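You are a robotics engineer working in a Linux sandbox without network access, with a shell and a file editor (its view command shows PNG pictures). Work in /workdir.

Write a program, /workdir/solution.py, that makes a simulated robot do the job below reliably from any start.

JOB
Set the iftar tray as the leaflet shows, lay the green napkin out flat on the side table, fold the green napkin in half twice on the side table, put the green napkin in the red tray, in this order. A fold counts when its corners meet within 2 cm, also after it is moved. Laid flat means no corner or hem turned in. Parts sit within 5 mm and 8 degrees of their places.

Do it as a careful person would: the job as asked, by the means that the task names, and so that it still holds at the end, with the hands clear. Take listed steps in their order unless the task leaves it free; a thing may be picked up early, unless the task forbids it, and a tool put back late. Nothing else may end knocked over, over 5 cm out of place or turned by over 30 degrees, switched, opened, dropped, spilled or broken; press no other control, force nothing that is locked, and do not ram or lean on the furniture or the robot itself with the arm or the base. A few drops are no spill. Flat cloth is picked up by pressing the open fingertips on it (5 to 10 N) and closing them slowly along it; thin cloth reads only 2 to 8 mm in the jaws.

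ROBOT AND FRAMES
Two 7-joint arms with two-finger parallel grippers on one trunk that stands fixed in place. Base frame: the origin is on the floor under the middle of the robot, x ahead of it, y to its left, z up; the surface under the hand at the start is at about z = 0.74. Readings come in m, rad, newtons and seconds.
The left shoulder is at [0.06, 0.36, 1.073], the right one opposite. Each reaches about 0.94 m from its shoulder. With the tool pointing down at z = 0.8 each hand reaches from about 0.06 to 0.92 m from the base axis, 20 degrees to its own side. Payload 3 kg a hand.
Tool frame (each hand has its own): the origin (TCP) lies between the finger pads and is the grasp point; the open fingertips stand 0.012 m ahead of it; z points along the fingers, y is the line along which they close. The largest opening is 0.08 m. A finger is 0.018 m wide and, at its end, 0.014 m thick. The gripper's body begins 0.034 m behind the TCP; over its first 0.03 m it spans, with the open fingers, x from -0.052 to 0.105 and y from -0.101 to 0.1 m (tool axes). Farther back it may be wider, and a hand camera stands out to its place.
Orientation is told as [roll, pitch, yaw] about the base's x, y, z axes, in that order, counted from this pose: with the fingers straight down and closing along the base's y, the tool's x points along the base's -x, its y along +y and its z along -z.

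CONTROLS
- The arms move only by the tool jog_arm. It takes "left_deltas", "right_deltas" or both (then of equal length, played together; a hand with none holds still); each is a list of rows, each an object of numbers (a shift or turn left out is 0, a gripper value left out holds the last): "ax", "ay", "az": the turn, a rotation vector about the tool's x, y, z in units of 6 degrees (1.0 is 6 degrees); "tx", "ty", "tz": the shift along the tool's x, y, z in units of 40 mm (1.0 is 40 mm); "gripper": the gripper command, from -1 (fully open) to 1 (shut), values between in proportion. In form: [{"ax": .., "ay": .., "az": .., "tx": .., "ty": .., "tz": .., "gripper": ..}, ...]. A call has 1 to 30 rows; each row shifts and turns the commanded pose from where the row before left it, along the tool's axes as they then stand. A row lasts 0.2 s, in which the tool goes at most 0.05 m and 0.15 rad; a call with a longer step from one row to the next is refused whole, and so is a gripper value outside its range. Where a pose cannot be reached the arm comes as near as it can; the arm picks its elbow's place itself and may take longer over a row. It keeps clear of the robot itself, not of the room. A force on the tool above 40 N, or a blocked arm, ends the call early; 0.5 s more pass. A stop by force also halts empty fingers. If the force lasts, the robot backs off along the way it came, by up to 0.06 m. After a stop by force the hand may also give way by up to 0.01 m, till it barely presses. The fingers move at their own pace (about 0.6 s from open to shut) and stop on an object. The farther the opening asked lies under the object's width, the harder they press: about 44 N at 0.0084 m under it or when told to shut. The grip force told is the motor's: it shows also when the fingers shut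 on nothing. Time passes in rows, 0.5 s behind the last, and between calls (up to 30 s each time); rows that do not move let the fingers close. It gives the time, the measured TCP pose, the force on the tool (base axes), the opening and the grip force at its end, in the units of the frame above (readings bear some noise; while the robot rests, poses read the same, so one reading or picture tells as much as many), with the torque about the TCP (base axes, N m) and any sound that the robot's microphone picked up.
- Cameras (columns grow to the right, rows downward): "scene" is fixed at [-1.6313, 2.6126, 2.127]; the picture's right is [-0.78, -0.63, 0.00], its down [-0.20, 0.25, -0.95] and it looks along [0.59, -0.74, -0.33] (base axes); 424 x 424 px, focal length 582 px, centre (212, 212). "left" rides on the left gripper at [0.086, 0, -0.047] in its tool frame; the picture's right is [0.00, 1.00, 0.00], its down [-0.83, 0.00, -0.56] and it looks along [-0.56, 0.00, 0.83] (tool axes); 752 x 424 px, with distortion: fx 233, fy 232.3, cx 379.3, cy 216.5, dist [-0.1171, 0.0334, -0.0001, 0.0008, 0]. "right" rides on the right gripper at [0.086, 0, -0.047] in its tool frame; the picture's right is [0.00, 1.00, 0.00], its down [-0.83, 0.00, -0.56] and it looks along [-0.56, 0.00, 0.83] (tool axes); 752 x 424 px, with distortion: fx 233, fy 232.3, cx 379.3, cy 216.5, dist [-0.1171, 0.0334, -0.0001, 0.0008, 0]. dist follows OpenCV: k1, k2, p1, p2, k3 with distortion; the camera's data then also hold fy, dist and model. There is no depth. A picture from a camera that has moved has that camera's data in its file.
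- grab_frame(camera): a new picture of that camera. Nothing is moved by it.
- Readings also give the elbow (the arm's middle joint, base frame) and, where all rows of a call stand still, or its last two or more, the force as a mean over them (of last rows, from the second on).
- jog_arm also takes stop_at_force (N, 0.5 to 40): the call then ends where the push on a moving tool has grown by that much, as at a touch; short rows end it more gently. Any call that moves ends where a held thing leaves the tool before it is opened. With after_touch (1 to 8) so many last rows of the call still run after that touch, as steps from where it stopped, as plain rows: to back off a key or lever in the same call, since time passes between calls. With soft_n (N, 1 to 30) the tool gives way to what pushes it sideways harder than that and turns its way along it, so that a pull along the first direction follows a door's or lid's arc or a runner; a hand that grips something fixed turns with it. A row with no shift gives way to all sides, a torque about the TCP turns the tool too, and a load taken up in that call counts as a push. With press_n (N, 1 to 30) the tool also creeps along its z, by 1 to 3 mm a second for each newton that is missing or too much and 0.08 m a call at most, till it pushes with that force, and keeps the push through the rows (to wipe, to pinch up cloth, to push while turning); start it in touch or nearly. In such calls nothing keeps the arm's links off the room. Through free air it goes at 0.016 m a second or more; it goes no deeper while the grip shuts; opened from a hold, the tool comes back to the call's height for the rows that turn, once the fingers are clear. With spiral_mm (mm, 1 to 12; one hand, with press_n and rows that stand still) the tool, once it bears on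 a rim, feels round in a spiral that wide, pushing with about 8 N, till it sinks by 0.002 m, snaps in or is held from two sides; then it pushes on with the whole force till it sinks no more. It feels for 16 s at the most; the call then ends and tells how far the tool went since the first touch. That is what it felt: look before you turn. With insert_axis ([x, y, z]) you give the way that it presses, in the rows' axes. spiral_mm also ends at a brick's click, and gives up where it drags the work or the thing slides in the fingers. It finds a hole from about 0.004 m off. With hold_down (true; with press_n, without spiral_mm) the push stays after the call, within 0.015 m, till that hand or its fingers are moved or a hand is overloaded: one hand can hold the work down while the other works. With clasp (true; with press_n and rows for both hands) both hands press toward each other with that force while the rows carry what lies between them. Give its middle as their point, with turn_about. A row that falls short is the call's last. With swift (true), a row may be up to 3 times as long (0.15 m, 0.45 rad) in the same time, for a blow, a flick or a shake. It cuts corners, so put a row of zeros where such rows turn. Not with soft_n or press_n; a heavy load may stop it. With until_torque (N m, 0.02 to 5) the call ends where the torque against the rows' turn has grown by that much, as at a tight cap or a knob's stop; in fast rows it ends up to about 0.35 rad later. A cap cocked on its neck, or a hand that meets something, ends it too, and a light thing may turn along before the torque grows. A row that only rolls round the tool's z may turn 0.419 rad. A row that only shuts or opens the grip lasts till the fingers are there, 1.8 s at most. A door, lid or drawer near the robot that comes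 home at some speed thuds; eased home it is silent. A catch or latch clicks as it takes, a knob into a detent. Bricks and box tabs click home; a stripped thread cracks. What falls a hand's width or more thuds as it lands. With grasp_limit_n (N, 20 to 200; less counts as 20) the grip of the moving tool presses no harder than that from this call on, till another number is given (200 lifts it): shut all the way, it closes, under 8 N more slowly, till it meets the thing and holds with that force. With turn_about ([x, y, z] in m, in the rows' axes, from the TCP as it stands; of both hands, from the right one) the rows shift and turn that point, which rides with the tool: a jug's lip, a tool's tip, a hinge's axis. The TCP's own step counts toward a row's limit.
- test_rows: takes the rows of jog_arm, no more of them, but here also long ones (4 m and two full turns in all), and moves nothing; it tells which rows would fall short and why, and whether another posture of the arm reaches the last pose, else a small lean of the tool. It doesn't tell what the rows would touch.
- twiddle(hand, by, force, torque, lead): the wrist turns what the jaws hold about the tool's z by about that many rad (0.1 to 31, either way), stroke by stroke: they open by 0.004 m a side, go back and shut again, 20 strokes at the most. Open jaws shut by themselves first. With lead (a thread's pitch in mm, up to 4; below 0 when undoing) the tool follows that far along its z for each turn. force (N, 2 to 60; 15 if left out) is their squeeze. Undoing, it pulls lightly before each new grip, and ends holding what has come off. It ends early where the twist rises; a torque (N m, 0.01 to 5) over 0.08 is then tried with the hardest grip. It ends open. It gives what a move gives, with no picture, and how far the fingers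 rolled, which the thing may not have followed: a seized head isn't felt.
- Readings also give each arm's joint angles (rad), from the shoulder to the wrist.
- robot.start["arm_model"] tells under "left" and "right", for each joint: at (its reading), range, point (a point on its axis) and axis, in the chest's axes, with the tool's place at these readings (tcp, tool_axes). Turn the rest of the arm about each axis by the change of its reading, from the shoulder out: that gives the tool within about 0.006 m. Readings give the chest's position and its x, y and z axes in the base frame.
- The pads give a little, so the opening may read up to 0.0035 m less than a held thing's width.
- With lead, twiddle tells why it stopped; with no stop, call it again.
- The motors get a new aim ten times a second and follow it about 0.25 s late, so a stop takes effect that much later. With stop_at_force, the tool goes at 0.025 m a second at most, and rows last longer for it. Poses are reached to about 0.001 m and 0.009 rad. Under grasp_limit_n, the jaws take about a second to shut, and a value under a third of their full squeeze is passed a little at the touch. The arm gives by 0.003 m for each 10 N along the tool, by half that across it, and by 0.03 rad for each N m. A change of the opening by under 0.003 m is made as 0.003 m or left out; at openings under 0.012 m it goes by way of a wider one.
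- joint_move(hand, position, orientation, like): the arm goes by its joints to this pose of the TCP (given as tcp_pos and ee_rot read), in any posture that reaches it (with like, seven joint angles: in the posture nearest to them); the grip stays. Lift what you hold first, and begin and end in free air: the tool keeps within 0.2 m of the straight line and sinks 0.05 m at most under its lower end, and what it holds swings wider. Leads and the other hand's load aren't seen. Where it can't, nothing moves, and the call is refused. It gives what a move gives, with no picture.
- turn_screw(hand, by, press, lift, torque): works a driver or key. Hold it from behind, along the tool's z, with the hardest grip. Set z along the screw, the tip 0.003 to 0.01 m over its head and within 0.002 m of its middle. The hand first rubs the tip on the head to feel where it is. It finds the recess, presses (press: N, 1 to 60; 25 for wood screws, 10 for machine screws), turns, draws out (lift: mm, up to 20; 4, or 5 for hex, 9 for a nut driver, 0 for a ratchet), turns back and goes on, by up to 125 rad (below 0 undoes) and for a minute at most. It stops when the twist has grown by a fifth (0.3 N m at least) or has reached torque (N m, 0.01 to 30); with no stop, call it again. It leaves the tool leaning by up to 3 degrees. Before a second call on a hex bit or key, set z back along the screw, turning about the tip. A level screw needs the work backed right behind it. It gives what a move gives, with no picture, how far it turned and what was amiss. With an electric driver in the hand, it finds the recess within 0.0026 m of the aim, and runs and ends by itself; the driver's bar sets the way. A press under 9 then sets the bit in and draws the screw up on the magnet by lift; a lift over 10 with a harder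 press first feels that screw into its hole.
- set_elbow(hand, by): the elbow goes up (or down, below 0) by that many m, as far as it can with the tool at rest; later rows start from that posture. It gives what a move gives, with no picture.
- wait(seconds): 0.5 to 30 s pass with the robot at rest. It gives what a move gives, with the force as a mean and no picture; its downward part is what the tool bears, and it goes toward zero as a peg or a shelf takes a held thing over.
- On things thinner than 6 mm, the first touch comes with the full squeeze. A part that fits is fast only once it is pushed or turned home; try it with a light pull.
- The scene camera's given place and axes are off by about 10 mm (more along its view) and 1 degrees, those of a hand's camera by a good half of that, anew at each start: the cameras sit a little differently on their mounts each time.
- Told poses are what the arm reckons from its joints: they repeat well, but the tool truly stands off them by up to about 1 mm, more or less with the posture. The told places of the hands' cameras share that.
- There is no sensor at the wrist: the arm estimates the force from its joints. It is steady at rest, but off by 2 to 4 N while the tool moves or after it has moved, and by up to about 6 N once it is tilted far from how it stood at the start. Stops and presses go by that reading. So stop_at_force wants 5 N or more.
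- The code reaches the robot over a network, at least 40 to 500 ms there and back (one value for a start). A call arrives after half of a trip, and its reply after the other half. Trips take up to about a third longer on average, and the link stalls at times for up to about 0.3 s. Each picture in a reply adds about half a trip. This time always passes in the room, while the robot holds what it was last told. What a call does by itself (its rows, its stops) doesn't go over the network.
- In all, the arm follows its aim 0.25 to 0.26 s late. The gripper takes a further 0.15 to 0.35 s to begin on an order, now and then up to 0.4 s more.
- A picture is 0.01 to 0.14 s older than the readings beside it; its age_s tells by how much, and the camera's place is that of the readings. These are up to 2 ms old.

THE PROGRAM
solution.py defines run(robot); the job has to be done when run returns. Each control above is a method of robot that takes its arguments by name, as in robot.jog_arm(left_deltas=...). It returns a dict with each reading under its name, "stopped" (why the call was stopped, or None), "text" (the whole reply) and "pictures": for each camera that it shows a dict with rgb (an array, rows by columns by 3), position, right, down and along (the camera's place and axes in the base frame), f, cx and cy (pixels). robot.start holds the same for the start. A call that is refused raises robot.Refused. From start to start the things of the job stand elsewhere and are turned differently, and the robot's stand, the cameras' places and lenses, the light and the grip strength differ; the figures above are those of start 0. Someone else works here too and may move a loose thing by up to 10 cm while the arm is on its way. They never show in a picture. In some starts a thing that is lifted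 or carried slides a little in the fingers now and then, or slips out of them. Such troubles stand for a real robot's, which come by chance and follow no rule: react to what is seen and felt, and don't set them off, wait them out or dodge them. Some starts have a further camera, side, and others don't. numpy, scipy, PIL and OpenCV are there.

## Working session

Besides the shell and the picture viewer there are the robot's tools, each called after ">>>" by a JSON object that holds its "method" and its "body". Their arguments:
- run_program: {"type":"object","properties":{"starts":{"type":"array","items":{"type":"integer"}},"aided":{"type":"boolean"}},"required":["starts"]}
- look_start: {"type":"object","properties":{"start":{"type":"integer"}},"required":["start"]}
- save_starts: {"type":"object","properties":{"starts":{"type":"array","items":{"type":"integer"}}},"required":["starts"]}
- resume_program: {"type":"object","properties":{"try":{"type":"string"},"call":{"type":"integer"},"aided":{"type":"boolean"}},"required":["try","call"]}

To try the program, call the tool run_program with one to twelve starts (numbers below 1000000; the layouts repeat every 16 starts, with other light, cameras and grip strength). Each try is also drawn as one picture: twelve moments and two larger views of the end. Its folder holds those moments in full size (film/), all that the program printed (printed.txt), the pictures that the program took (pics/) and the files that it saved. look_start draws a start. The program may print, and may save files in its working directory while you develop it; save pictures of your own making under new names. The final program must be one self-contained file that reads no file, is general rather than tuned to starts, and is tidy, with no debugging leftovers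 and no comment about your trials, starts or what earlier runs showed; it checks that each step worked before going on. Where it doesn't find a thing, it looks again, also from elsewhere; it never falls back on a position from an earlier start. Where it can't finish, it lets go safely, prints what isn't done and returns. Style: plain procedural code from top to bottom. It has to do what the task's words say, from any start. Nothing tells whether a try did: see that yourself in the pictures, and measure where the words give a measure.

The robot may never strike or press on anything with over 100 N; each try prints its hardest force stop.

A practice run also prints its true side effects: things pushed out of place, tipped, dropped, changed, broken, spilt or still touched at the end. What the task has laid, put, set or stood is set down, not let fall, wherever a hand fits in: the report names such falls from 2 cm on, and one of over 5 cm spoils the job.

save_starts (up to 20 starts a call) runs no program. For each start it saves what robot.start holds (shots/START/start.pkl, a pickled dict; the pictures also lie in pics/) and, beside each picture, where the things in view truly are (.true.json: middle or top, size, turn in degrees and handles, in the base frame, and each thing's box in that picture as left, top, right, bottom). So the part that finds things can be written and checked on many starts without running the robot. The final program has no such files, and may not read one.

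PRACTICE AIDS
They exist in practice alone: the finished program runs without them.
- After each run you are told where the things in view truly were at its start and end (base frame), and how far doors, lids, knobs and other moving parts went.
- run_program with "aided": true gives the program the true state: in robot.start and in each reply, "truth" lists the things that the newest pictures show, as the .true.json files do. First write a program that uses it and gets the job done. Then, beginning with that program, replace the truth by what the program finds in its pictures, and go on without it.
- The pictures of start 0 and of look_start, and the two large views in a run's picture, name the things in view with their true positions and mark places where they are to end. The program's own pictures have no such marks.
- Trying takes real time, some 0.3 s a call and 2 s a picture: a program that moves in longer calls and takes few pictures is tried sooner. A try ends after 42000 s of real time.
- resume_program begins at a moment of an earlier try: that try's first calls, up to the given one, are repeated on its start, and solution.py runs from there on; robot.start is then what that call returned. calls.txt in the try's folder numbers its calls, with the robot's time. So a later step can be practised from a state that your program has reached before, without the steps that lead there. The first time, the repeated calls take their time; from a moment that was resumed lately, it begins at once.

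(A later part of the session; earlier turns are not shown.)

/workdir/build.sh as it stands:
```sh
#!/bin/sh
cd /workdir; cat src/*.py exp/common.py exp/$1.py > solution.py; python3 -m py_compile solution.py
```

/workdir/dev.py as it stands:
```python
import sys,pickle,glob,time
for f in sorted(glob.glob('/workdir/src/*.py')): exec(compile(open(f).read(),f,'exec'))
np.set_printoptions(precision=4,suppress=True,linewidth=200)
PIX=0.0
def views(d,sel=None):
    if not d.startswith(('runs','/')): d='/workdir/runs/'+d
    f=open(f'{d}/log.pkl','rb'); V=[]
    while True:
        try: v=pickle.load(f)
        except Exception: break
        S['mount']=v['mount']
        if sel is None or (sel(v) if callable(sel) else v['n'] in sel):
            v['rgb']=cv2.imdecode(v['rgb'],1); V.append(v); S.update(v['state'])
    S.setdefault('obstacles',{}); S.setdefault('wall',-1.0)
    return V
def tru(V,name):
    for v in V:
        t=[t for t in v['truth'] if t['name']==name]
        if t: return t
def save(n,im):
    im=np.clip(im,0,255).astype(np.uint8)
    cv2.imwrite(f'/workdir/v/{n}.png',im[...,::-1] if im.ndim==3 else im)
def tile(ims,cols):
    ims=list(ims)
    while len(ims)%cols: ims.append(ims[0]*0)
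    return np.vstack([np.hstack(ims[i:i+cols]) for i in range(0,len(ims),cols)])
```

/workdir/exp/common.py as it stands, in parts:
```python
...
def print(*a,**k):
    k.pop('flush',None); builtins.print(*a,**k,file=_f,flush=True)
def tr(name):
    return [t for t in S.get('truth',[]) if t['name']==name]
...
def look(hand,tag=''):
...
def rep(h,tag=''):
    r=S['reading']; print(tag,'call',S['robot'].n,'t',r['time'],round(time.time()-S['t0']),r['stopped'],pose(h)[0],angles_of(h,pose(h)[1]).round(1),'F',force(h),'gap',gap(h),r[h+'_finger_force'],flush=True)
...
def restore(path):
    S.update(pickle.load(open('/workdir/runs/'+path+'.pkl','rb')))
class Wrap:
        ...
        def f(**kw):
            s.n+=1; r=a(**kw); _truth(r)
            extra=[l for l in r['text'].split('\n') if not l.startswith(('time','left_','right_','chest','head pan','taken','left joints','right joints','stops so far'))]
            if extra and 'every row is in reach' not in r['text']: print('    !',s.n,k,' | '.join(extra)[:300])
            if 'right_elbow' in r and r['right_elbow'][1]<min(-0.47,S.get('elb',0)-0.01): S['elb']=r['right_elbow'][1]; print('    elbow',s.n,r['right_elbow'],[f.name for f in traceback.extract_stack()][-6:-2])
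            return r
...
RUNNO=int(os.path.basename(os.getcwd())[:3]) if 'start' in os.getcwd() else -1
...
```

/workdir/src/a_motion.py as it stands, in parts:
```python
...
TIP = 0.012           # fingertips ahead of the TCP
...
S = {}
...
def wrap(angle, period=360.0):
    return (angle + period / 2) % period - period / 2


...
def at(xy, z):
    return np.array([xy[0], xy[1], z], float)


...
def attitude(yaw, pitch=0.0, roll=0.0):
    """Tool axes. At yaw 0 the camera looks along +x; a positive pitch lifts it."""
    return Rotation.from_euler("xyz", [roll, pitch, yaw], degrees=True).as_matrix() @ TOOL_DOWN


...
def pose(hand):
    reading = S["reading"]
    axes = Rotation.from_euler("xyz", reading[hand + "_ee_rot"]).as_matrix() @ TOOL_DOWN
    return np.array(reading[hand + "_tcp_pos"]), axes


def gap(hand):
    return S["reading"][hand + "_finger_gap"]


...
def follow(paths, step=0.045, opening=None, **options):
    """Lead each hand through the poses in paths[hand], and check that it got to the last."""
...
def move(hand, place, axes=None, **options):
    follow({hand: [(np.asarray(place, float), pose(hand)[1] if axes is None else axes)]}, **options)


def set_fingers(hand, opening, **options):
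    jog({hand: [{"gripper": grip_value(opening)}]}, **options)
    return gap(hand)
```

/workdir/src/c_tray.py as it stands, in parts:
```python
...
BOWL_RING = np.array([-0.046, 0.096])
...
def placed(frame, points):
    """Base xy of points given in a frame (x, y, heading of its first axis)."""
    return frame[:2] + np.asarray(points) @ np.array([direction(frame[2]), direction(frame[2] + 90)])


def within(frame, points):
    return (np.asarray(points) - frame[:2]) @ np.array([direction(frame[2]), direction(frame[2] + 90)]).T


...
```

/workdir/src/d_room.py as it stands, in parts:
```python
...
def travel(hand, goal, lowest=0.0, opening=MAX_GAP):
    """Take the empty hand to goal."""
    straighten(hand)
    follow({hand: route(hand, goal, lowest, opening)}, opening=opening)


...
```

View /workdir/v/a.png

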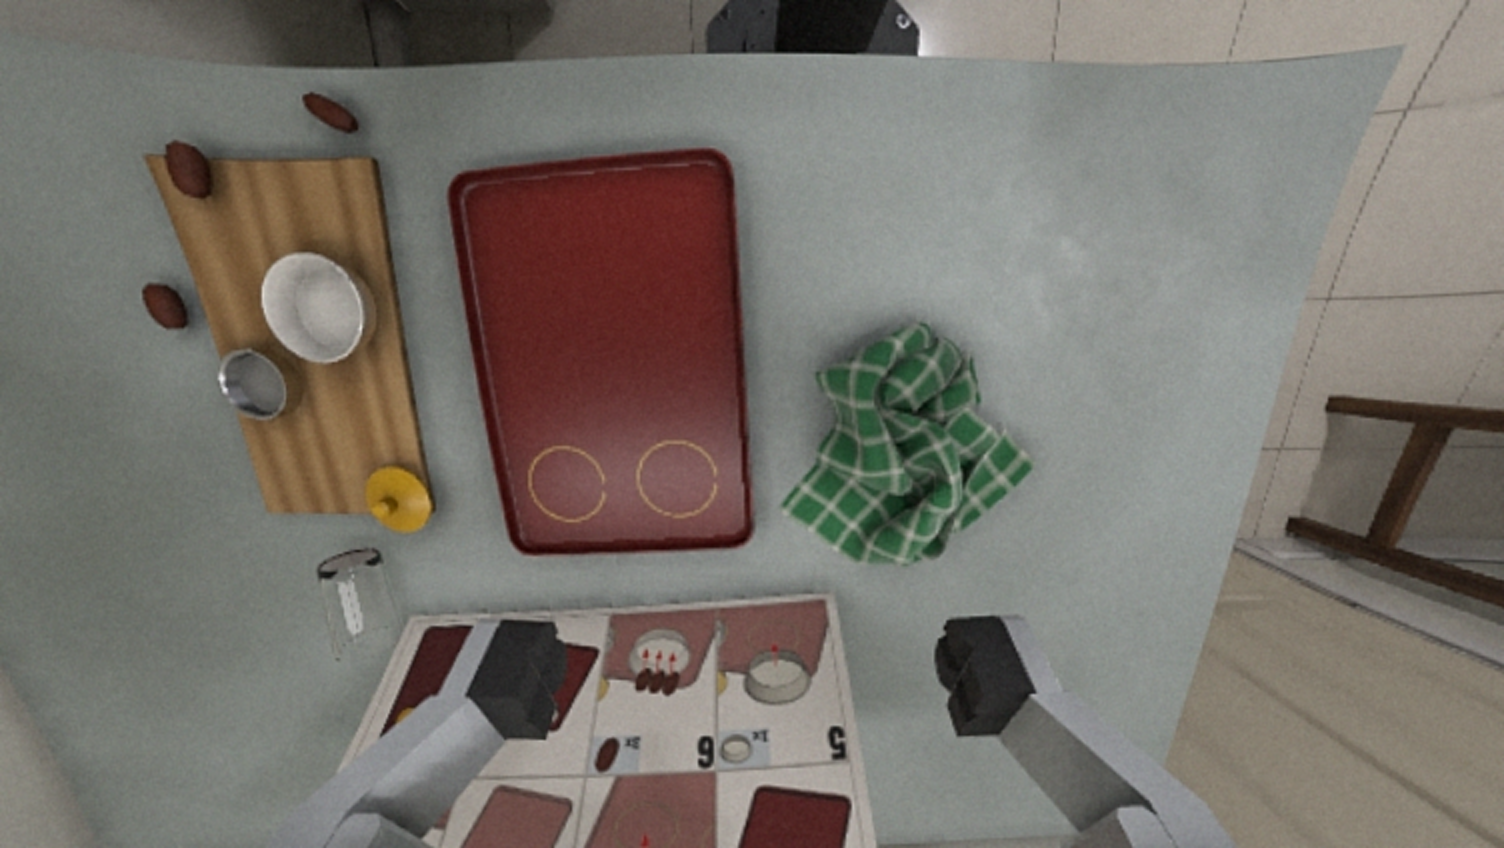

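```bash
cd /workdir && ls runs | head -20; for r in 001_start0 002_start0 003_start0; do ls runs/$r runs/$r/pics 2>/dev/null | head -40; done; cat runs/007_start2/log.txt | head -70
```

```text
002_start0
003_start1
003_start6
003_start8
003_start9
004_start10
004_start15
005_start0
005_start1
005_start10
005_start11
005_start14
005_start2
005_start3
005_start4
005_start6
005_start7
005_start8
005_start9
006_start0
runs/002_start0:
calls.txt
film
film.png
log.pkl
pics
printed.txt
solution.py

runs/002_start0/pics:
000_left.json
000_left.png
000_right.json
000_right.png
000_scene.json
000_scene.png
002_right.json
002_right.png
004_right.json
004_right.png
007_right.json
007_right.png
009_right.json
009_right.png
011_right.json
011_right.png
014_right.json
014_right.png
016_right.json
016_right.png
019_right.json
019_right.png
021_right.json
021_right.png
025_left.json
025_left.png
  [pic 0 right call 3 t 5.2 tray/calibrate/look_at]
  [pic 1 right call 5 t 10.1 tray/calibrate/look_at]
  [pic 2 right call 7 t 13.9 tray/calibrate/look_at]
  [pic 3 right call 10 t 18.8 tray/carry]
down call 11 t 20.9 48 None [ 0.5208 -0.5868  0.7644] [90.1 -0.3  0.2] F [-0.6  0.5  0.9] gap 0.08 0.0
shut call 12 t 22.9 53 None [ 0.5208 -0.5869  0.7647] [90.  -0.3  0.2] F [-0.6  0.5  0.6] gap 0.0578 26.0
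  [pic 4 right call 14 t 26.7 tray/carry]
 call 14 t 26.7 76 None [ 0.3828 -0.2531  0.7787] [90.  -0.2 -0.2] F [-0.1  0.5 -1.2] gap 0.0578 26.1
    steel coaster [0.383, -0.255, 0.771] -90.0 0 in tray [0.0508 0.0977]
set call 15 t 28.8 84 None [ 0.3847 -0.254   0.7589] [90.   0.3  0. ] F [0.2 0.  1.3] gap 0.0578 25.9
  [pic 5 right call 18 t 32.3 tray/carry]
    steel coaster [0.384, -0.256, 0.752] -90.0 0 in tray [0.0496 0.0969]
  [pic 6 right call 20 t 36.4 tray/carry]
down call 21 t 38.4 112 None [ 0.6427 -0.6579  0.8178] [90.1  0.2 -0.1] F [0.2 0.6 0. ] gap 0.0798 0.1
shut call 22 t 40.4 118 None [ 0.6426 -0.6578  0.8173] [90.1  0.2 -0.2] F [-0.1  0.8 -0.2] gap 0.0574 26.0
  [pic 7 right call 24 t 44.4 tray/carry]
 call 24 t 44.4 136 None [ 0.3849 -0.253   0.8575] [90.  -0.2  0.3] F [ 2.1  0.8 -1.7] gap 0.0574 25.6
    tea glass [0.384, -0.255, 0.824] -54.0 1 in tray [0.0506 0.0967]
set call 25 t 46.9 143 None [ 0.3853 -0.2537  0.8254] [89.9  0.1 -0.2] F [-0.3  0.1  0.7] gap 0.0574 26.0
  [pic 8 right call 28 t 50.1 tray/carry]
    tea glass [0.385, -0.256, 0.792] -54.0 0 in tray [0.0494 0.096 ]
  [pic 9 right call 30 t 53.6 tray/carry]
down call 31 t 55.6 165 None [ 0.6053 -0.5017  0.7771] [90.  -0.1  0.2] F [-0.1  0.7 -0.7] gap 0.0403 0.2
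shut call 32 t 57.1 170 None [ 0.606  -0.5016  0.7789] [90.  -0.1  0.1] F [-0.3 -0.1  2.5] gap 0.015 25.7
  [pic 10 right call 34 t 60.5 tray/carry]
 call 34 t 60.5 184 None [ 0.3838 -0.2522  0.8752] [89.9  0.2  0.1] F [ 1.4  0.5 -0.1] gap 0.015 26.2
    glass cover [0.384, -0.254, 0.862] -91.0 0 in tray [0.0516 0.0965]
set call 35 t 62.6 189 None [ 0.3849 -0.2534  0.8586] [89.9  0.2 -0. ] F [ 0.6  0.4 -0.4] gap 0.015 26.5
  [pic 11 right call 38 t 65.5 tray/carry]
    glass cover [0.385, -0.255, 0.846] -91.0 0 in tray [0.0504 0.0958]
  [pic 12 right call 41 t 71.5 tray/carry]
down call 42 t 73.5 218 None [ 0.4702 -0.5484  0.776 ] [12.5  0.  -0.1] F [0.3 0.9 0.4] gap 0.0301 0.1
shut call 43 t 75.0 222 None [ 0.4701 -0.5483  0.7773] [12.5  0.   0.2] F [0.8 0.3 2.8] gap 0.005 25.8
  [pic 13 right call 45 t 78.2 tray/carry]
 call 45 t 78.2 240 None [ 0.4128 -0.3868  0.7886] [13.  -0.2 -0.4] F [-0.7 -0.2 -0.2] gap 0.0027 26.3
    date bowl [0.405, -0.353, 0.764] -90.0 16 in tray [-0.0496  0.0976]
set call 46 t 80.2 247 None [ 0.4151 -0.3877  0.7718] [12.6  0.   0.5] F [-0.2 -0.8  4.5] gap 0.0046 25.9
  [pic 14 right call 49 t 84.3 tray/carry]
    date bowl [0.407, -0.35, 0.756] -90.0 0 in tray [-0.0471  0.095 ]
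KEPT s at call 49
```

```bash
cd /workdir && python3 - <<'E'
import cv2,glob,numpy as np
fs=sorted(glob.glob('runs/002_start0/pics/*right.png'))[1:]
ims=[cv2.putText(cv2.resize(cv2.imread(f)[::-1,::-1],None,fx=.5,fy=.5),f[-13:-10],(5,20),0,.7,(0,255,255),2) for f in fs]
while len(ims)%3: ims.append(ims[0]*0)
cv2.imwrite('v/a.png',np.vstack([np.hstack(ims[i:i+3]) for i in range(0,len(ims),3)]))
E
```

```text
(no output)
```

View /workdir/v/a.png

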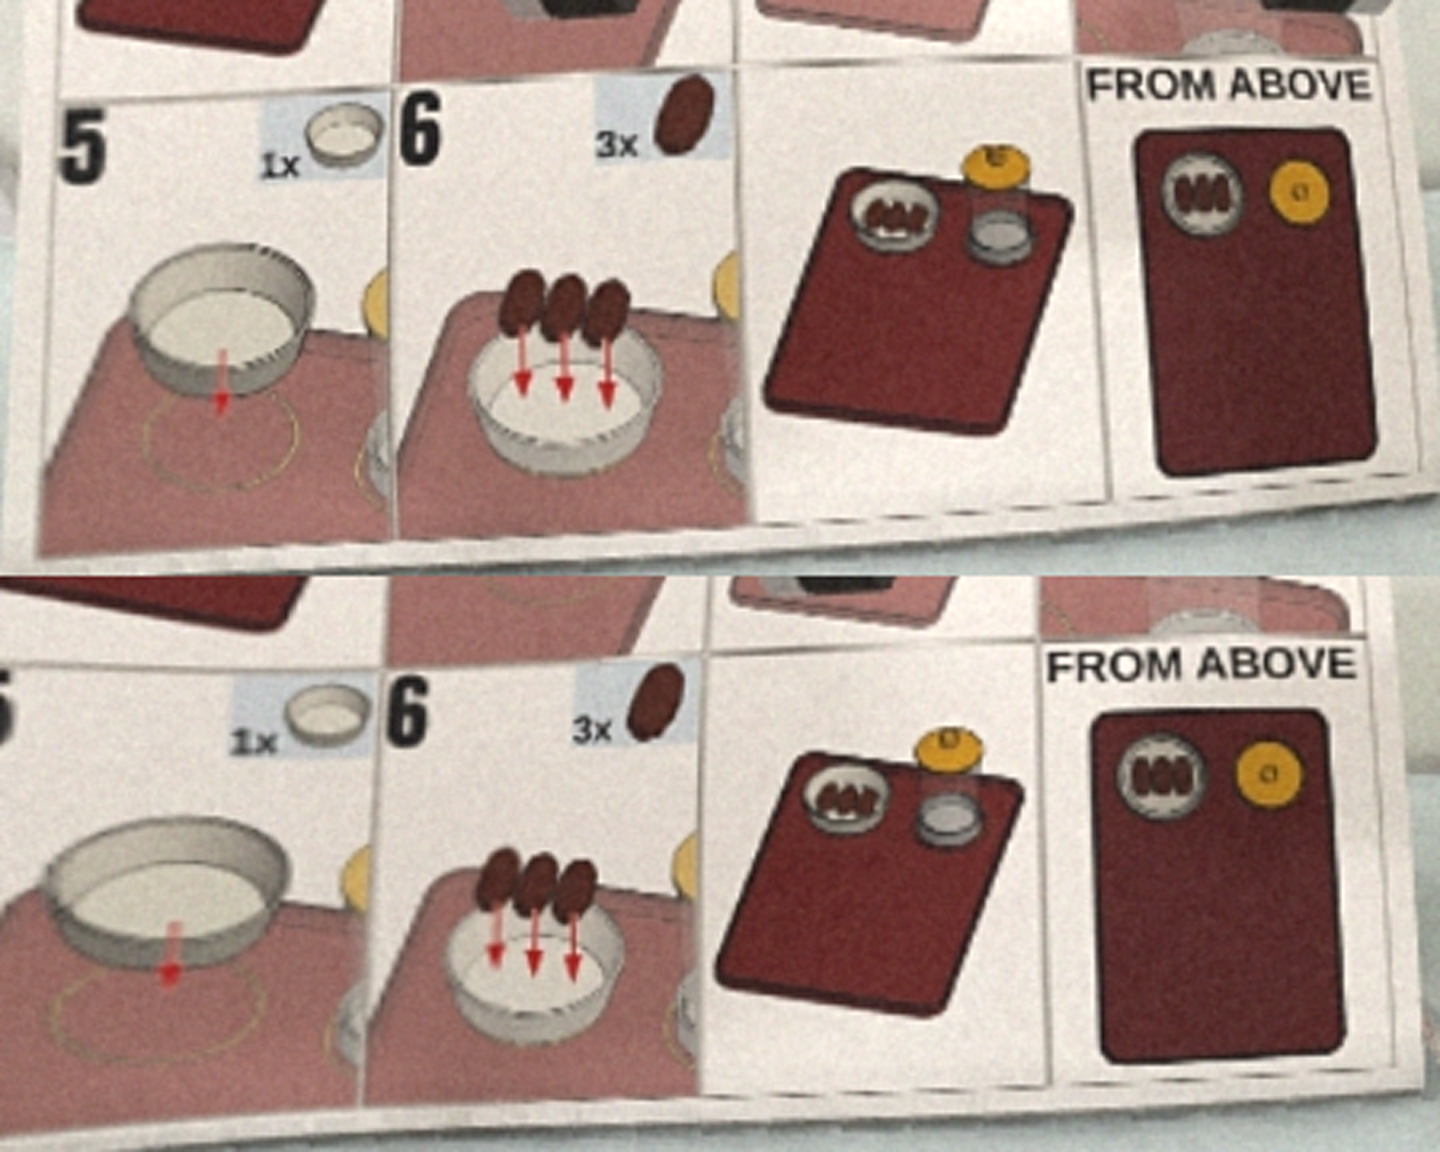

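```bash
cd /workdir && python3 - <<'E'
import cv2,glob,numpy as np
a=cv2.imread('runs/002_start0/pics/007_right.png')[::-1,::-1][110:290,80:530]
b=cv2.imread('runs/002_start0/pics/009_right.png')[::-1,::-1][110:290,0:450]
cv2.imwrite('v/a.png',cv2.convertScaleAbs(cv2.resize(np.vstack([a,b]),None,fx=3.2,fy=3.2,interpolation=cv2.INTER_CUBIC),alpha=1.5))
E
```

```text
(no output)
```

View /workdir/v/a.png

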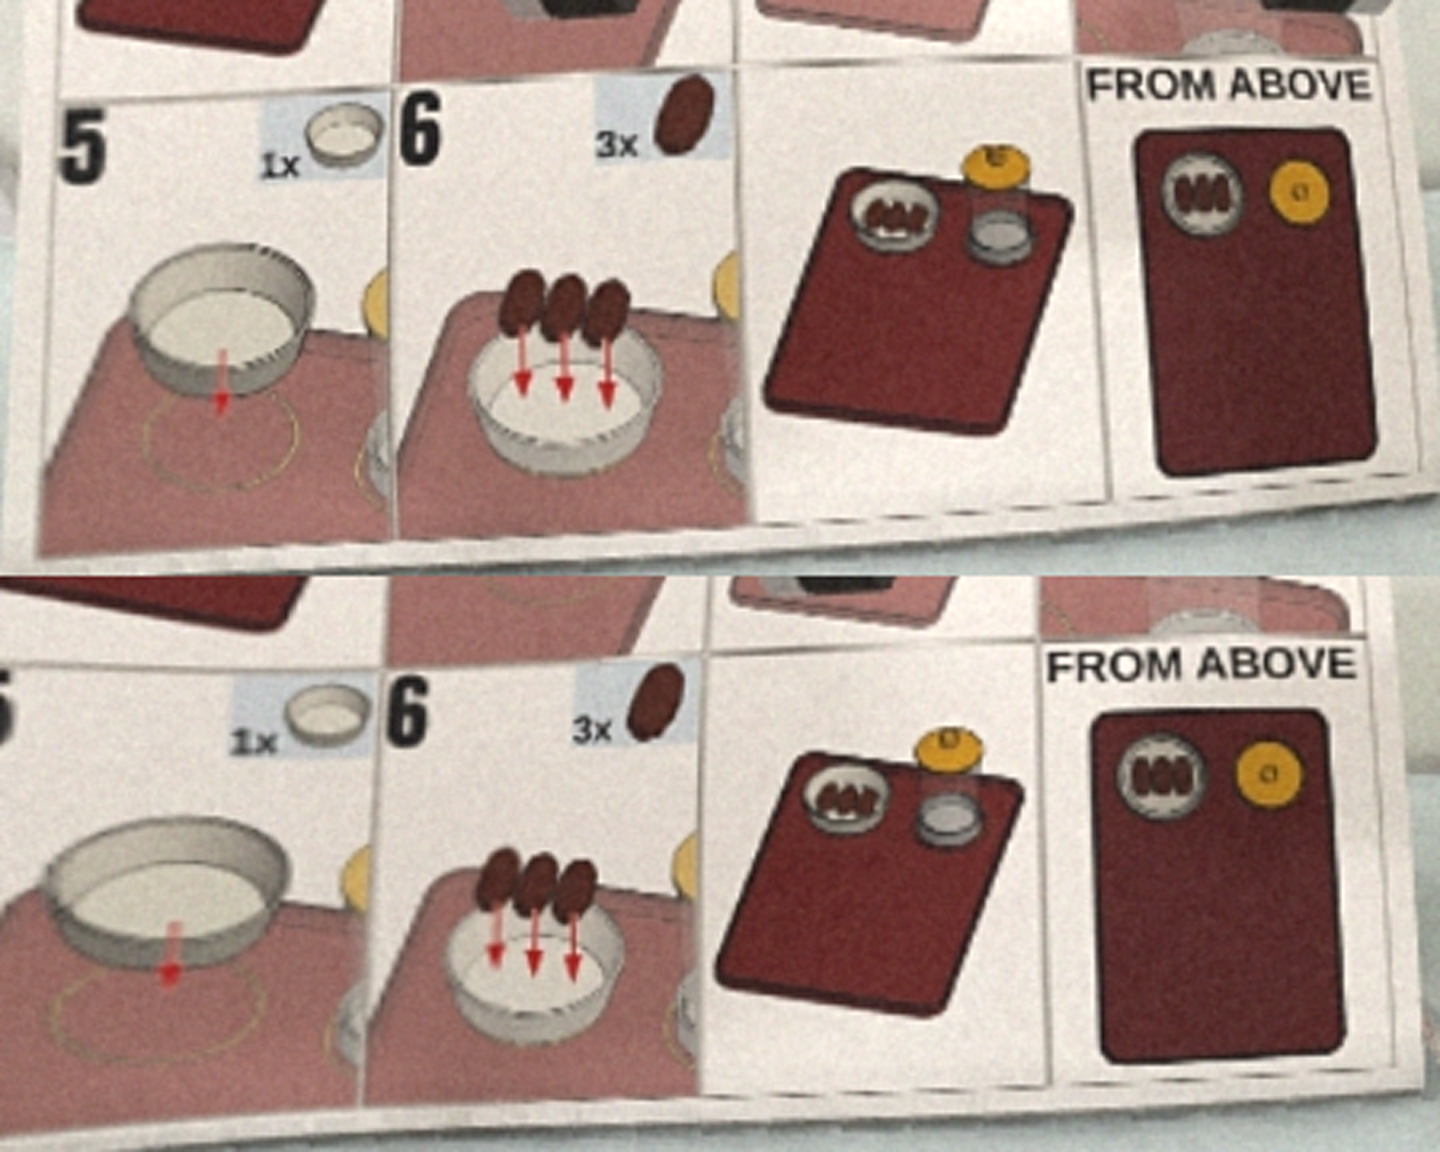

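```bash
cd /workdir && cat > exp/e21.py <<'E'
def exact(h,p,A,step=0.02):
    move(h,p,A,step=step)
    for _ in range(2):
        if np.linalg.norm(pose(h)[0]-p)<0.0008: break
        move(h,p,A)
def dates(tag):
    b=tr('date bowl')[0]; B=within(S['tray'],b['centre'][:2])
    print(tag,'call',S['robot'].n,'bowl',((B-BOWL_RING)*1000).round(1),b['tilt'],[(((within(S['tray'],t['centre'][:2])-B)*1000).round(1).tolist(),t['centre'][2],round(wrap(t['yaw']-S['tray'][2]-90,180)),t['tilt']) for t in tr('date') if np.linalg.norm(np.subtract(t['centre'],b['centre'])[:2])<0.05])
def main(robot):
    restore('007_start2/s'); S['table']=(0.2,1.0); h='right'; F=S['tray']
    travel(h,(np.array([0.42,-0.5,0.98]),attitude(90,10)),0.95); look(h)
    D=[t for t in tr('date')]; print(D)
    Bc=np.array(tr('date bowl')[0]['centre'][:2]); G=np.r_[Bc+[0.0003,0.0012],F[2]]
    A=attitude(F[2])
    def P(x,z): return at(placed(G,[x,0]),z)
    mode='drop' if RUNNO==80 else 'push'
    for t,x in zip(D,(0.0187,-0.0187,0)):
        yaw=90+wrap(t['yaw']+90-90,180); c=np.array(t['centre'])+[0,0.001,0]; R=attitude(yaw); up=0.009
        follow({h:[(at(pose(h)[0],0.92),pose(h)[1]),(at(c,0.92),R),(c+[0,0,0.05],R)]},opening=0.055); exact(h,c+[0,0,0.05],R); look(h,'over')
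        exact(h,c+[0,0,up],R); set_fingers(h,0,grasp_limit_n=20); rep(h,'shut')
        follow({h:[(at(c,0.9),R),(P(x,0.9),A),(P(x,0.80),A)]}); exact(h,P(x,0.795),A); look(h,'hover'); rep(h,'hover'); dates('hover')
        g=gap(h)
        if mode=='drop' or x==0:
            z=0.7557+up+0.0005 if x==0 else 0.77+TIP
            exact(h,P(x,z),A,0.007); rep(h,'low'); dates('low'); set_fingers(h,g+0.006); rep(h,'open'); dates('open')
        else:
            s=np.sign(x)
            exact(h,P(s*0.004,0.7557+up+0.002),A,0.007); rep(h,'low'); dates('low'); set_fingers(h,g+0.005); rep(h,'open'); dates('open')
            move(h,P(s*0.004,0.782),A,step=0.007); set_fingers(h,0.027)
            exact(h,P(-s*0.010,0.782),A); exact(h,P(-s*0.010,0.7557+TIP+0.004),A,0.005); rep(h,'beside'); dates('beside')
            follow({h:[(P(-s*0.004,0.7557+TIP),A),(P(s*0.0037,0.7557+TIP),A)]},step=0.002); rep(h,'pushed'); dates('pushed')
        move(h,at(pose(h)[0],0.81),step=0.01); look(h,'after'); dates('after')
E
./build.sh e21
```

```text
(no output)
```

>>> {"method": "resume_program", "body": {"try": "007_start2", "call": 49, "aided": true}}

```text
start 2: the program ran to its end; ended at 115 s after 24 calls; force stops 1, the hardest at 48 N; side effects: date is still touched; picture: runs/080_start2/film.png
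truly, at the start (base frame, m): red tray middle [0.491, -0.283, 0.748], turned 102.0 degrees; steel coaster middle [0.521, -0.588, 0.758], turned -90.0 degrees; tea glass middle [0.643, -0.659, 0.784], turned -54.0 degrees; glass cover middle [0.606, -0.502, 0.766], turned -90.0 degrees; date bowl middle [0.461, -0.51, 0.762], turned -90.0 degrees; date middle [0.361, -0.479, 0.759], turned -97.0 degrees; date middle [0.315, -0.603, 0.749], turned 70.0 degrees; date middle [0.44, -0.61, 0.759], turned -28.0 degrees; green napkin middle [0.574, -0.048, 0.755], its own corners [[0.54, -0.073, 0.741], [0.521, -0.008, 0.787], [0.532, 0.018, 0.747], [0.651, -0.141, 0.741]], 30% lying open; side table top [0.675, -0.315, 0.74], turned -90.0 degrees; red tray top [0.544, -0.272, 0.744], turned 102.0 degrees; wooden board middle [0.496, -0.546, 0.745], turned -90.0 degrees; iftar tray leaflet middle [0.812, -0.317, 0.873], turned -97.0 degrees
truly, at the end (base frame, m): red tray middle [0.491, -0.283, 0.748], turned 102.0 degrees; steel coaster middle [0.385, -0.255, 0.752], turned -90.0 degrees; tea glass middle [0.385, -0.254, 0.792], turned -53.0 degrees; glass cover middle [0.385, -0.253, 0.846], turned -89.0 degrees; date bowl middle [0.407, -0.35, 0.756], turned -90.0 degrees; date middle [0.406, -0.329, 0.783], turned -167.0 degrees; date middle [0.315, -0.603, 0.749], turned 70.0 degrees; date middle [0.44, -0.611, 0.759], turned -28.0 degrees; green napkin middle [0.574, -0.048, 0.755], its own corners [[0.54, -0.073, 0.741], [0.521, -0.008, 0.787], [0.532, 0.018, 0.747], [0.651, -0.141, 0.741]], 30% lying open; side table top [0.675, -0.315, 0.74], turned -90.0 degrees; red tray top [0.544, -0.272, 0.744], turned 102.0 degrees; wooden board middle [0.496,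 -0.546, 0.745], turned -90.0 degrees; iftar tray leaflet middle [0.812, -0.317, 0.873], turned -97.0 degrees
```

```bash
cd /workdir; cut -c1-230 runs/080_start2/log.txt | head -70
```

```text
  [pic 0 right call 3 t 88.9 ]
[{'name': 'date', 'centre': [0.361, -0.479, 0.759], 'size': [0.036, 0.018, 0.017], 'yaw': -97.0, 'tilt': 0, 'foot_top_z': [0.75, 0.767]}, {'name': 'date', 'centre': [0.315, -0.603, 0.749], 'size': [0.036, 0.018, 0.017], 'yaw': 70.
  [pic 1 right call 12 t 99.7 ]
    elbow 14 [0.1559, -0.5119, 1.3461] ['main', 'exact', 'move', 'follow']
shut call 15 t 104.3 59 None [ 0.3612 -0.478   0.7684] [172.6   0.1  -0. ] F [-0.3 -0.7 -0.4] gap 0.0323 15.2
  [pic 2 right call 20 t 111.2 ]
hover call 20 t 111.2 101 None [ 0.4031 -0.331   0.7955] [102.8   0.3   0.4] F [0.5 0.4 3.5] gap 0.0323 15.9
hover call 20 bowl [-1.1 -1. ] 0 [([20.4, -0.5], 0.786, 0, 1)]
    ! 24 jog_arm stopped in row 1 (right hand): the force on the tool passed its limit at 48 N (the readings are from after the stop); the commanded pose is now the measured one
EXC RuntimeError('a move was stopped (stopped in row 1 (right hand): the force on the tool passed its limit at 48 N (the readings are from after the stop); the commanded pose is now the measured one)') [('main', 1555), ('exact', 1
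```

```bash
cd /workdir && sed -i "s/A=attitude(F\[2\])/A=attitude(F[2],-12)/; s/R=attitude(yaw); up=0.009/R=attitude(yaw,-12); up=0.009; c=c-at(R[:,2],0)*up/; s/def P(x,z): return at(placed(G,\[x,0\]),z)/def P(x,z): return at(placed(G,[x-0.002,0]),z)/; s/RUNNO==80/RUNNO==81/; s/        if np.linalg.norm(pose(h)\[0\]-p)<0.0008: break/        print('   err',((pose(h)[0]-p)*1000).round(1),end='')\n        if np.linalg.norm(pose(h)[0]-p)<0.001: break/" exp/e21.py && ./build.sh e21
```

```text
(no output)
```

>>> {"method": "resume_program", "body": {"try": "007_start2", "call": 49, "aided": true}}

```text
start 2: the program ran to its end; ended at 165 s after 68 calls; force stops 0; side effects: none; picture: runs/081_start2/film.png
truly, at the start (base frame, m): red tray middle [0.491, -0.283, 0.748], turned 102.0 degrees; steel coaster middle [0.521, -0.588, 0.758], turned -90.0 degrees; tea glass middle [0.643, -0.659, 0.784], turned -54.0 degrees; glass cover middle [0.606, -0.502, 0.766], turned -90.0 degrees; date bowl middle [0.461, -0.51, 0.762], turned -90.0 degrees; date middle [0.361, -0.479, 0.759], turned -97.0 degrees; date middle [0.315, -0.603, 0.749], turned 70.0 degrees; date middle [0.44, -0.61, 0.759], turned -28.0 degrees; green napkin middle [0.574, -0.048, 0.755], its own corners [[0.54, -0.073, 0.741], [0.521, -0.008, 0.787], [0.532, 0.018, 0.747], [0.651, -0.141, 0.741]], 30% lying open; side table top [0.675, -0.315, 0.74], turned -90.0 degrees; red tray top [0.544, -0.272, 0.744], turned 102.0 degrees; wooden board middle [0.496, -0.546, 0.745], turned -90.0 degrees; iftar tray leaflet middle [0.812, -0.317, 0.873], turned -97.0 degrees
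truly, at the end (base frame, m): red tray middle [0.491, -0.283, 0.748], turned 102.0 degrees; steel coaster middle [0.384, -0.256, 0.752], turned -90.0 degrees; tea glass middle [0.385, -0.256, 0.792], turned -54.0 degrees; glass cover middle [0.385, -0.255, 0.846], turned -91.0 degrees; date bowl middle [0.405, -0.346, 0.756], turned -96.0 degrees; date middle [0.403, -0.321, 0.757], turned -175.0 degrees; date middle [0.414, -0.358, 0.758], turned 11.0 degrees; date middle [0.404, -0.341, 0.758], turned 10.0 degrees; green napkin middle [0.574, -0.048, 0.755], its own corners [[0.54, -0.073, 0.741], [0.521, -0.008, 0.787], [0.532, 0.018, 0.747], [0.651, -0.141, 0.741]], 30% lying open; side table top [0.675, -0.315, 0.74], turned -90.0 degrees; red tray top [0.544, -0.272, 0.744], turned 102.0 degrees; wooden board middle [0.496, -0.546, 0.745], turned -90.0 degrees; iftar tray leaflet middle [0.812, -0.317, 0.873], turned -97.0 degrees
```

>>> {"method": "resume_program", "body": {"try": "007_start2", "call": 49, "aided": true}}

```text
start 2: the program ran to its end; ended at 190 s after 89 calls; force stops 0; side effects: date broken; date bowl is still touched; picture: runs/082_start2/film.png
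truly, at the start (base frame, m): red tray middle [0.491, -0.283, 0.748], turned 102.0 degrees; steel coaster middle [0.521, -0.588, 0.758], turned -90.0 degrees; tea glass middle [0.643, -0.659, 0.784], turned -54.0 degrees; glass cover middle [0.606, -0.502, 0.766], turned -90.0 degrees; date bowl middle [0.461, -0.51, 0.762], turned -90.0 degrees; date middle [0.361, -0.479, 0.759], turned -97.0 degrees; date middle [0.315, -0.603, 0.749], turned 70.0 degrees; date middle [0.44, -0.61, 0.759], turned -28.0 degrees; green napkin middle [0.574, -0.048, 0.755], its own corners [[0.54, -0.073, 0.741], [0.521, -0.008, 0.787], [0.532, 0.018, 0.747], [0.651, -0.141, 0.741]], 30% lying open; side table top [0.675, -0.315, 0.74], turned -90.0 degrees; red tray top [0.544, -0.272, 0.744], turned 102.0 degrees; wooden board middle [0.496, -0.546, 0.745], turned -90.0 degrees; iftar tray leaflet middle [0.812, -0.317, 0.873], turned -97.0 degrees
truly, at the end (base frame, m): red tray middle [0.491, -0.283, 0.748], turned 102.0 degrees; steel coaster middle [0.384, -0.256, 0.752], turned -90.0 degrees; tea glass middle [0.385, -0.256, 0.792], turned -54.0 degrees; glass cover middle [0.385, -0.255, 0.846], turned -91.0 degrees; date bowl middle [0.405, -0.349, 0.785], turned -91.0 degrees; date middle [0.403, -0.335, 0.784], turned -167.0 degrees; date middle [0.408, -0.366, 0.785], turned 13.0 degrees; date middle [0.406, -0.348, 0.792], turned 13.0 degrees; green napkin middle [0.574, -0.048, 0.755], its own corners [[0.54, -0.073, 0.741], [0.521, -0.008, 0.787], [0.532, 0.018, 0.747], [0.651, -0.141, 0.741]], 30% lying open; side table top [0.675, -0.315, 0.74], turned -90.0 degrees; red tray top [0.544, -0.272, 0.744], turned 102.0 degrees; wooden board middle [0.496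, -0.546, 0.745], turned -90.0 degrees; iftar tray leaflet middle [0.812, -0.317, 0.873], turned -97.0 degrees
```

```bash
cd /workdir; for r in 081 082; do grep -v "\[pic\|name" runs/${r}_start2/log.txt | cut -c1-200 | head -42; done
```

```text
   err [ 0.3  0.3 -0.1]shut call 11 t 100.7 66 None [ 0.3633 -0.478   0.7681] [173.2   1.7  11.8] F [1.5 1.1 0.1] gap 0.0323 15.9
hover call 16 t 107.0 111 None [ 0.4036 -0.333   0.7955] [102.5  11.5   2.6] F [ 0.7 -0.5 -1. ] gap 0.0323 15.2
hover call 16 bowl [-1.1 -1. ] 0 [([21.4, -0.7], 0.786, 0, 1)]
   err [-0.2 -0.1 -0.1]low call 18 t 109.2 122 None [ 0.4035 -0.3326  0.7819] [102.6  11.5   2.6] F [ 1.3  0.5 -0.7] gap 0.0323 15.8
low call 18 bowl [-1.1 -1. ] 0 [([21.4, -0.7], 0.773, 0, 1)]
open call 19 t 110.7 131 None [ 0.4035 -0.3326  0.782 ] [102.6  11.5   2.6] F [ 1.3  0.5 -0.7] gap 0.0382 0.0
open call 19 bowl [-1.1 -1. ] 0 [([21.6, 0.3], 0.757, 0, 0)]
after call 22 bowl [-1.1 -1. ] 0 [([21.6, 0.3], 0.757, 0, 0)]
   err [ 0.8 -0.1  0.6]   err [ 0.1  0.2 -0.6]shut call 32 t 124.9 189 None [ 0.3169 -0.6025  0.7576] [160.2   3.8  11.3] F [ 0.1  0.5 -0.5] gap 0.0328 16.4
hover call 37 t 131.0 232 None [ 0.412  -0.3694  0.7947] [102.4  11.9   2.5] F [ 0.6  0.  -0.6] gap 0.032 15.0
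hover call 37 bowl [-1.1 -1. ] 0 [([21.6, 0.3], 0.757, 0, 0), ([-16.5, -0.4], 0.785, 0, 180)]
   err [0.3 0.8 0. ]low call 39 t 133.2 243 None [ 0.4121 -0.3682  0.782 ] [102.9  11.5   2.8] F [-0.6  0.9  1. ] gap 0.032 14.9
low call 39 bowl [-2.1 -0.8] 0 [([22.6, 0.1], 0.757, 0, 0), ([-15.7, -1.6], 0.773, 0, 180)]
open call 40 t 134.7 254 None [ 0.4124 -0.3684  0.7818] [102.9  11.5   2.6] F [ 1.4 -0.8  2.4] gap 0.0382 0.3
open call 40 bowl [-4.7  5.9] 0 [([23.1, -2.1], 0.757, -3, 0), ([-13.9, -7.1], 0.757, 0, 180)]
after call 43 bowl [-4.7  5.9] 0 [([23.1, -2.1], 0.757, -3, 0), ([-13.9, -7.1], 0.757, 0, 180)]
   err [0.2 0.4 0.1]shut call 53 t 148.5 313 None [ 0.4392 -0.6112  0.7683] [62.1 10.4 -5.8] F [ 0.1  1.1 -0.4] gap 0.0325 16.0
hover call 58 t 153.8 346 None [ 0.4073 -0.3506  0.7951] [102.7  11.8   2.4] F [ 0.4  0.9 -0.2] gap 0.0325 16.0
hover call 58 bowl [-4.7  5.9] 0 [([23.1, -2.1], 0.757, -3, 0), ([-13.9, -7.1], 0.757, 0, 180), ([3.6, -6.9], 0.785, 0, 0)]
   err [-0.4  0.4  1. ]   err [ 0.6 -0.3  1.1]low call 64 t 159.5 374 None [ 0.4084 -0.3511  0.7663] [102.6  11.5   2.5] F [ 0.3 -1.1  9.2] gap 0.0323 16.6
low call 64 bowl [-2.9  0.4] 0 [([23.1, -2.1], 0.757, -5, 0), ([-16.8, -6.5], 0.757, -2, 180), ([1.5, -2.4], 0.757, 0, 0)]
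open call 65 t 161.9 385 None [ 0.408  -0.3512  0.7663] [102.6  11.5   2.6] F [ 0.4  0.5 -0.4] gap 0.0378 0.0
open call 65 bowl [-2.3 -1.8] 0 [([22.1, -1.9], 0.757, -5, 0), ([-17.6, -5.3], 0.757, -3, 180), ([1.0, -0.2], 0.757, 0, 0)]
after call 68 bowl [3.2 0.1] 0 [([24.8, -3.5], 0.757, -8, 17), ([-13.7, -6.2], 0.758, -2, 148), ([5.1, -0.1], 0.758, -3, 33)]
   err [0.4 0.3 0.6]shut call 11 t 100.7 45 None [ 0.3633 -0.478   0.7686] [173.2   1.7  11.9] F [ 1.6  1.  -0.2] gap 0.0323 16.2
hover call 16 t 107.0 76 None [ 0.4043 -0.3322  0.7946] [102.7  11.4   2.6] F [ 1.3  0.2 -0.7] gap 0.0323 15.3
hover call 16 bowl [-1.1 -1. ] 0 [([21.4, -0.7], 0.785, 0, 2)]
   err [-0.2 -0.6 -0.1]low call 18 t 109.8 89 None [ 0.4067 -0.3474  0.7666] [102.6  11.8   2.4] F [ 0.5 -0.8 -0.2] gap 0.0323 15.1
low call 18 bowl [-1.1 -1. ] 0 [([6.1, -0.3], 0.757, 0, 2)]
open call 19 t 111.3 96 None [ 0.4068 -0.3472  0.7664] [102.8  11.9   2.3] F [ 0.8 -0.4 -0.5] gap 0.0365 0.1
open call 19 bowl [-1.1 -1. ] 0 [([7.0, -0.5], 0.757, 0, 0)]
   err [0.5 0.4 0. ]   err [-0.2 -0.3  0.4]beside call 26 t 118.1 130 None [ 0.4097 -0.3608  0.7721] [102.6  12.    2.3] F [ 0.2 -0.3 -0.3] gap 0.0318 16.8
beside call 26 bowl [-0.9 -0. ] 0 [([-7.5, -1.4], 0.762, 0, 0)]
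pushed call 28 t 121.0 146 None [ 0.4071 -0.347   0.7672] [102.7  11.7   3. ] F [ 0.   0.3 -0.8] gap 0.0318 15.9
pushed call 28 bowl [-0.9 -0. ] 0 [([6.8, -1.5], 0.757, 0, 0)]
after call 31 bowl [-0.9 -0. ] 0 [([7.0, -0.5], 0.8, 0, 0)]
   err [-0.2  0.   0.2]shut call 39 t 134.3 204 None [ 0.3166 -0.6028  0.7585] [159.7   4.2  10.9] F [ 1.4 -0.2  0.6] gap 0.0326 16.4
hover call 44 t 140.4 241 None [ 0.4125 -0.3692  0.7955] [102.8  11.7   2.9] F [ 0.5 -0.8 -1.2] gap 0.032 14.9
hover call 44 bowl [-0.9 -0. ] 0 [([11.7, -2.6], 0.757, 0, 0), ([-16.9, -2.4], 0.785, 0, 180)]
   err [-0.8  0.6 -0.4]   err [ 0.3  0.2 -0.2]low call 48 t 144.7 268 None [ 0.4089 -0.3545  0.7665] [102.2  11.6   2.2] F [ 0.6 -0.2  0.5] gap 0.032 15.3
low call 48 bowl [-0.9 -0. ] 0 [([15.8, -2.5], 0.757, 0, 0), ([-2.4, -1.5], 0.757, 0, 180)]
open call 49 t 146.5 281 None [ 0.4088 -0.3544  0.7663] [102.2  11.6   2.2] F [ 0.7 -0.6 -0.5] gap 0.0362 0.0
open call 49 bowl [-0.4 -2.2] 0 [([15.1, -1.3], 0.757, 1, 0), ([-2.9, 0.7], 0.757, 0, 180)]
   err [ 0.4 -0.1 -0.1]   err [ 0.9 -0.6  3.5]   err [ 0.6 -0.2  2.7]beside call 60 t 156.9 335 None [ 0.4061 -0.3412  0.7737] [102.5  11.8   2.5] F [ 2.1 -1.8 20.1] gap 0.0261 0.1
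beside call 60 bowl [-4.3 -1.3] 0 [([16.1, -1.5], 0.756, 0, 4), ([-16.5, -0.4], 0.757, 1, 90)]
pushed call 62 t 160.0 360 None [ 0.4087 -0.3513  0.7704] [102.9  12.3   2.6] F [-1.3  7.4 31. ] gap 0.0262 0.5
pushed call 62 bowl [-5.3 -1.1] 0 [([10.7, -2.4], 0.755, 1, 38), ([-16.5, -0.4], 0.757, 1, 90)]
after call 65 bowl [-7.   0.3] 0 [([11.0, -1.4], 0.756, 0, 37), ([-16.5, -0.4], 0.757, 1, 90)]
   err [ 0.1 -0.6  0.4]shut call 75 t 173.7 420 None [ 0.439  -0.6125  0.768 ] [61.8 11.  -5.6] F [-0.5  0.1 -0.1] gap 0.0326 16.2
hover call 80 t 178.9 458 None [ 0.4071 -0.3513  0.7946] [102.5  11.5   2.6] F [-0.6  0.1 -0.5] gap 0.0325 15.6
hover call 80 bowl [-7.   0.3] 0 [([11.0, -1.4], 0.756, 0, 37), ([-16.5, -0.4], 0.757, 1, 90), ([5.9, -1.3], 0.785, -1, 1)]
   err [ 1.6 -1.4  6. ]   err [ 1.7 -1.   3.7]low call 86 t 184.7 506 None [ 0.4092 -0.3509  0.7679] [102.7  11.9   2.6] F [ 4.6 -5.2 35.2] gap 0.0323 15.7
low call 86 bowl [-5.  -0.1] 0 [([12.7, -2.8], 0.754, 2, 36), ([-16.5, -0.4], 0.757, 1, 90), ([3.5, -2.8], 0.765, 0, 32)]
open call 87 t 188.1 540 None [ 0.4088 -0.3507  0.7688] [102.8  12.    2.7] F [0.4 0.5 1. ] gap 0.0382 0.1
open call 87 bowl [-3.5 -2.5] 0 [([14.1, -1.1], 0.755, 0, 36), ([-17.2, 0.8], 0.757, 0, 90), ([-0.2, -1.0], 0.764, 0, 37)]
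EXC RuntimeError('a move fell short') [('main', 1563), ('move', 175), ('follow', 166), ('require', 24)]
```

```bash
cd /workdir && python3 - <<'E'
from dev import *
ims=[]
for r,sel in (('007_start2',[3,4,6,7,9,10,12,13]),('007_start36',None),('081_start2',[1,2,3,8])):
    V=views(r,sel)
    if sel is None: V=V[3:7]
    for v in V:
        im=cv2.convertScaleAbs(v['rgb'][::-1,::-1][40:380,183:563],alpha=1.2)
        cv2.putText(im,f"{v['n']} {v['tag'][:12]}",(5,18),0,0.6,(255,255,0),2); ims.append(im)
save('a',tile(ims,4))
E
```

```text
(no output)
```

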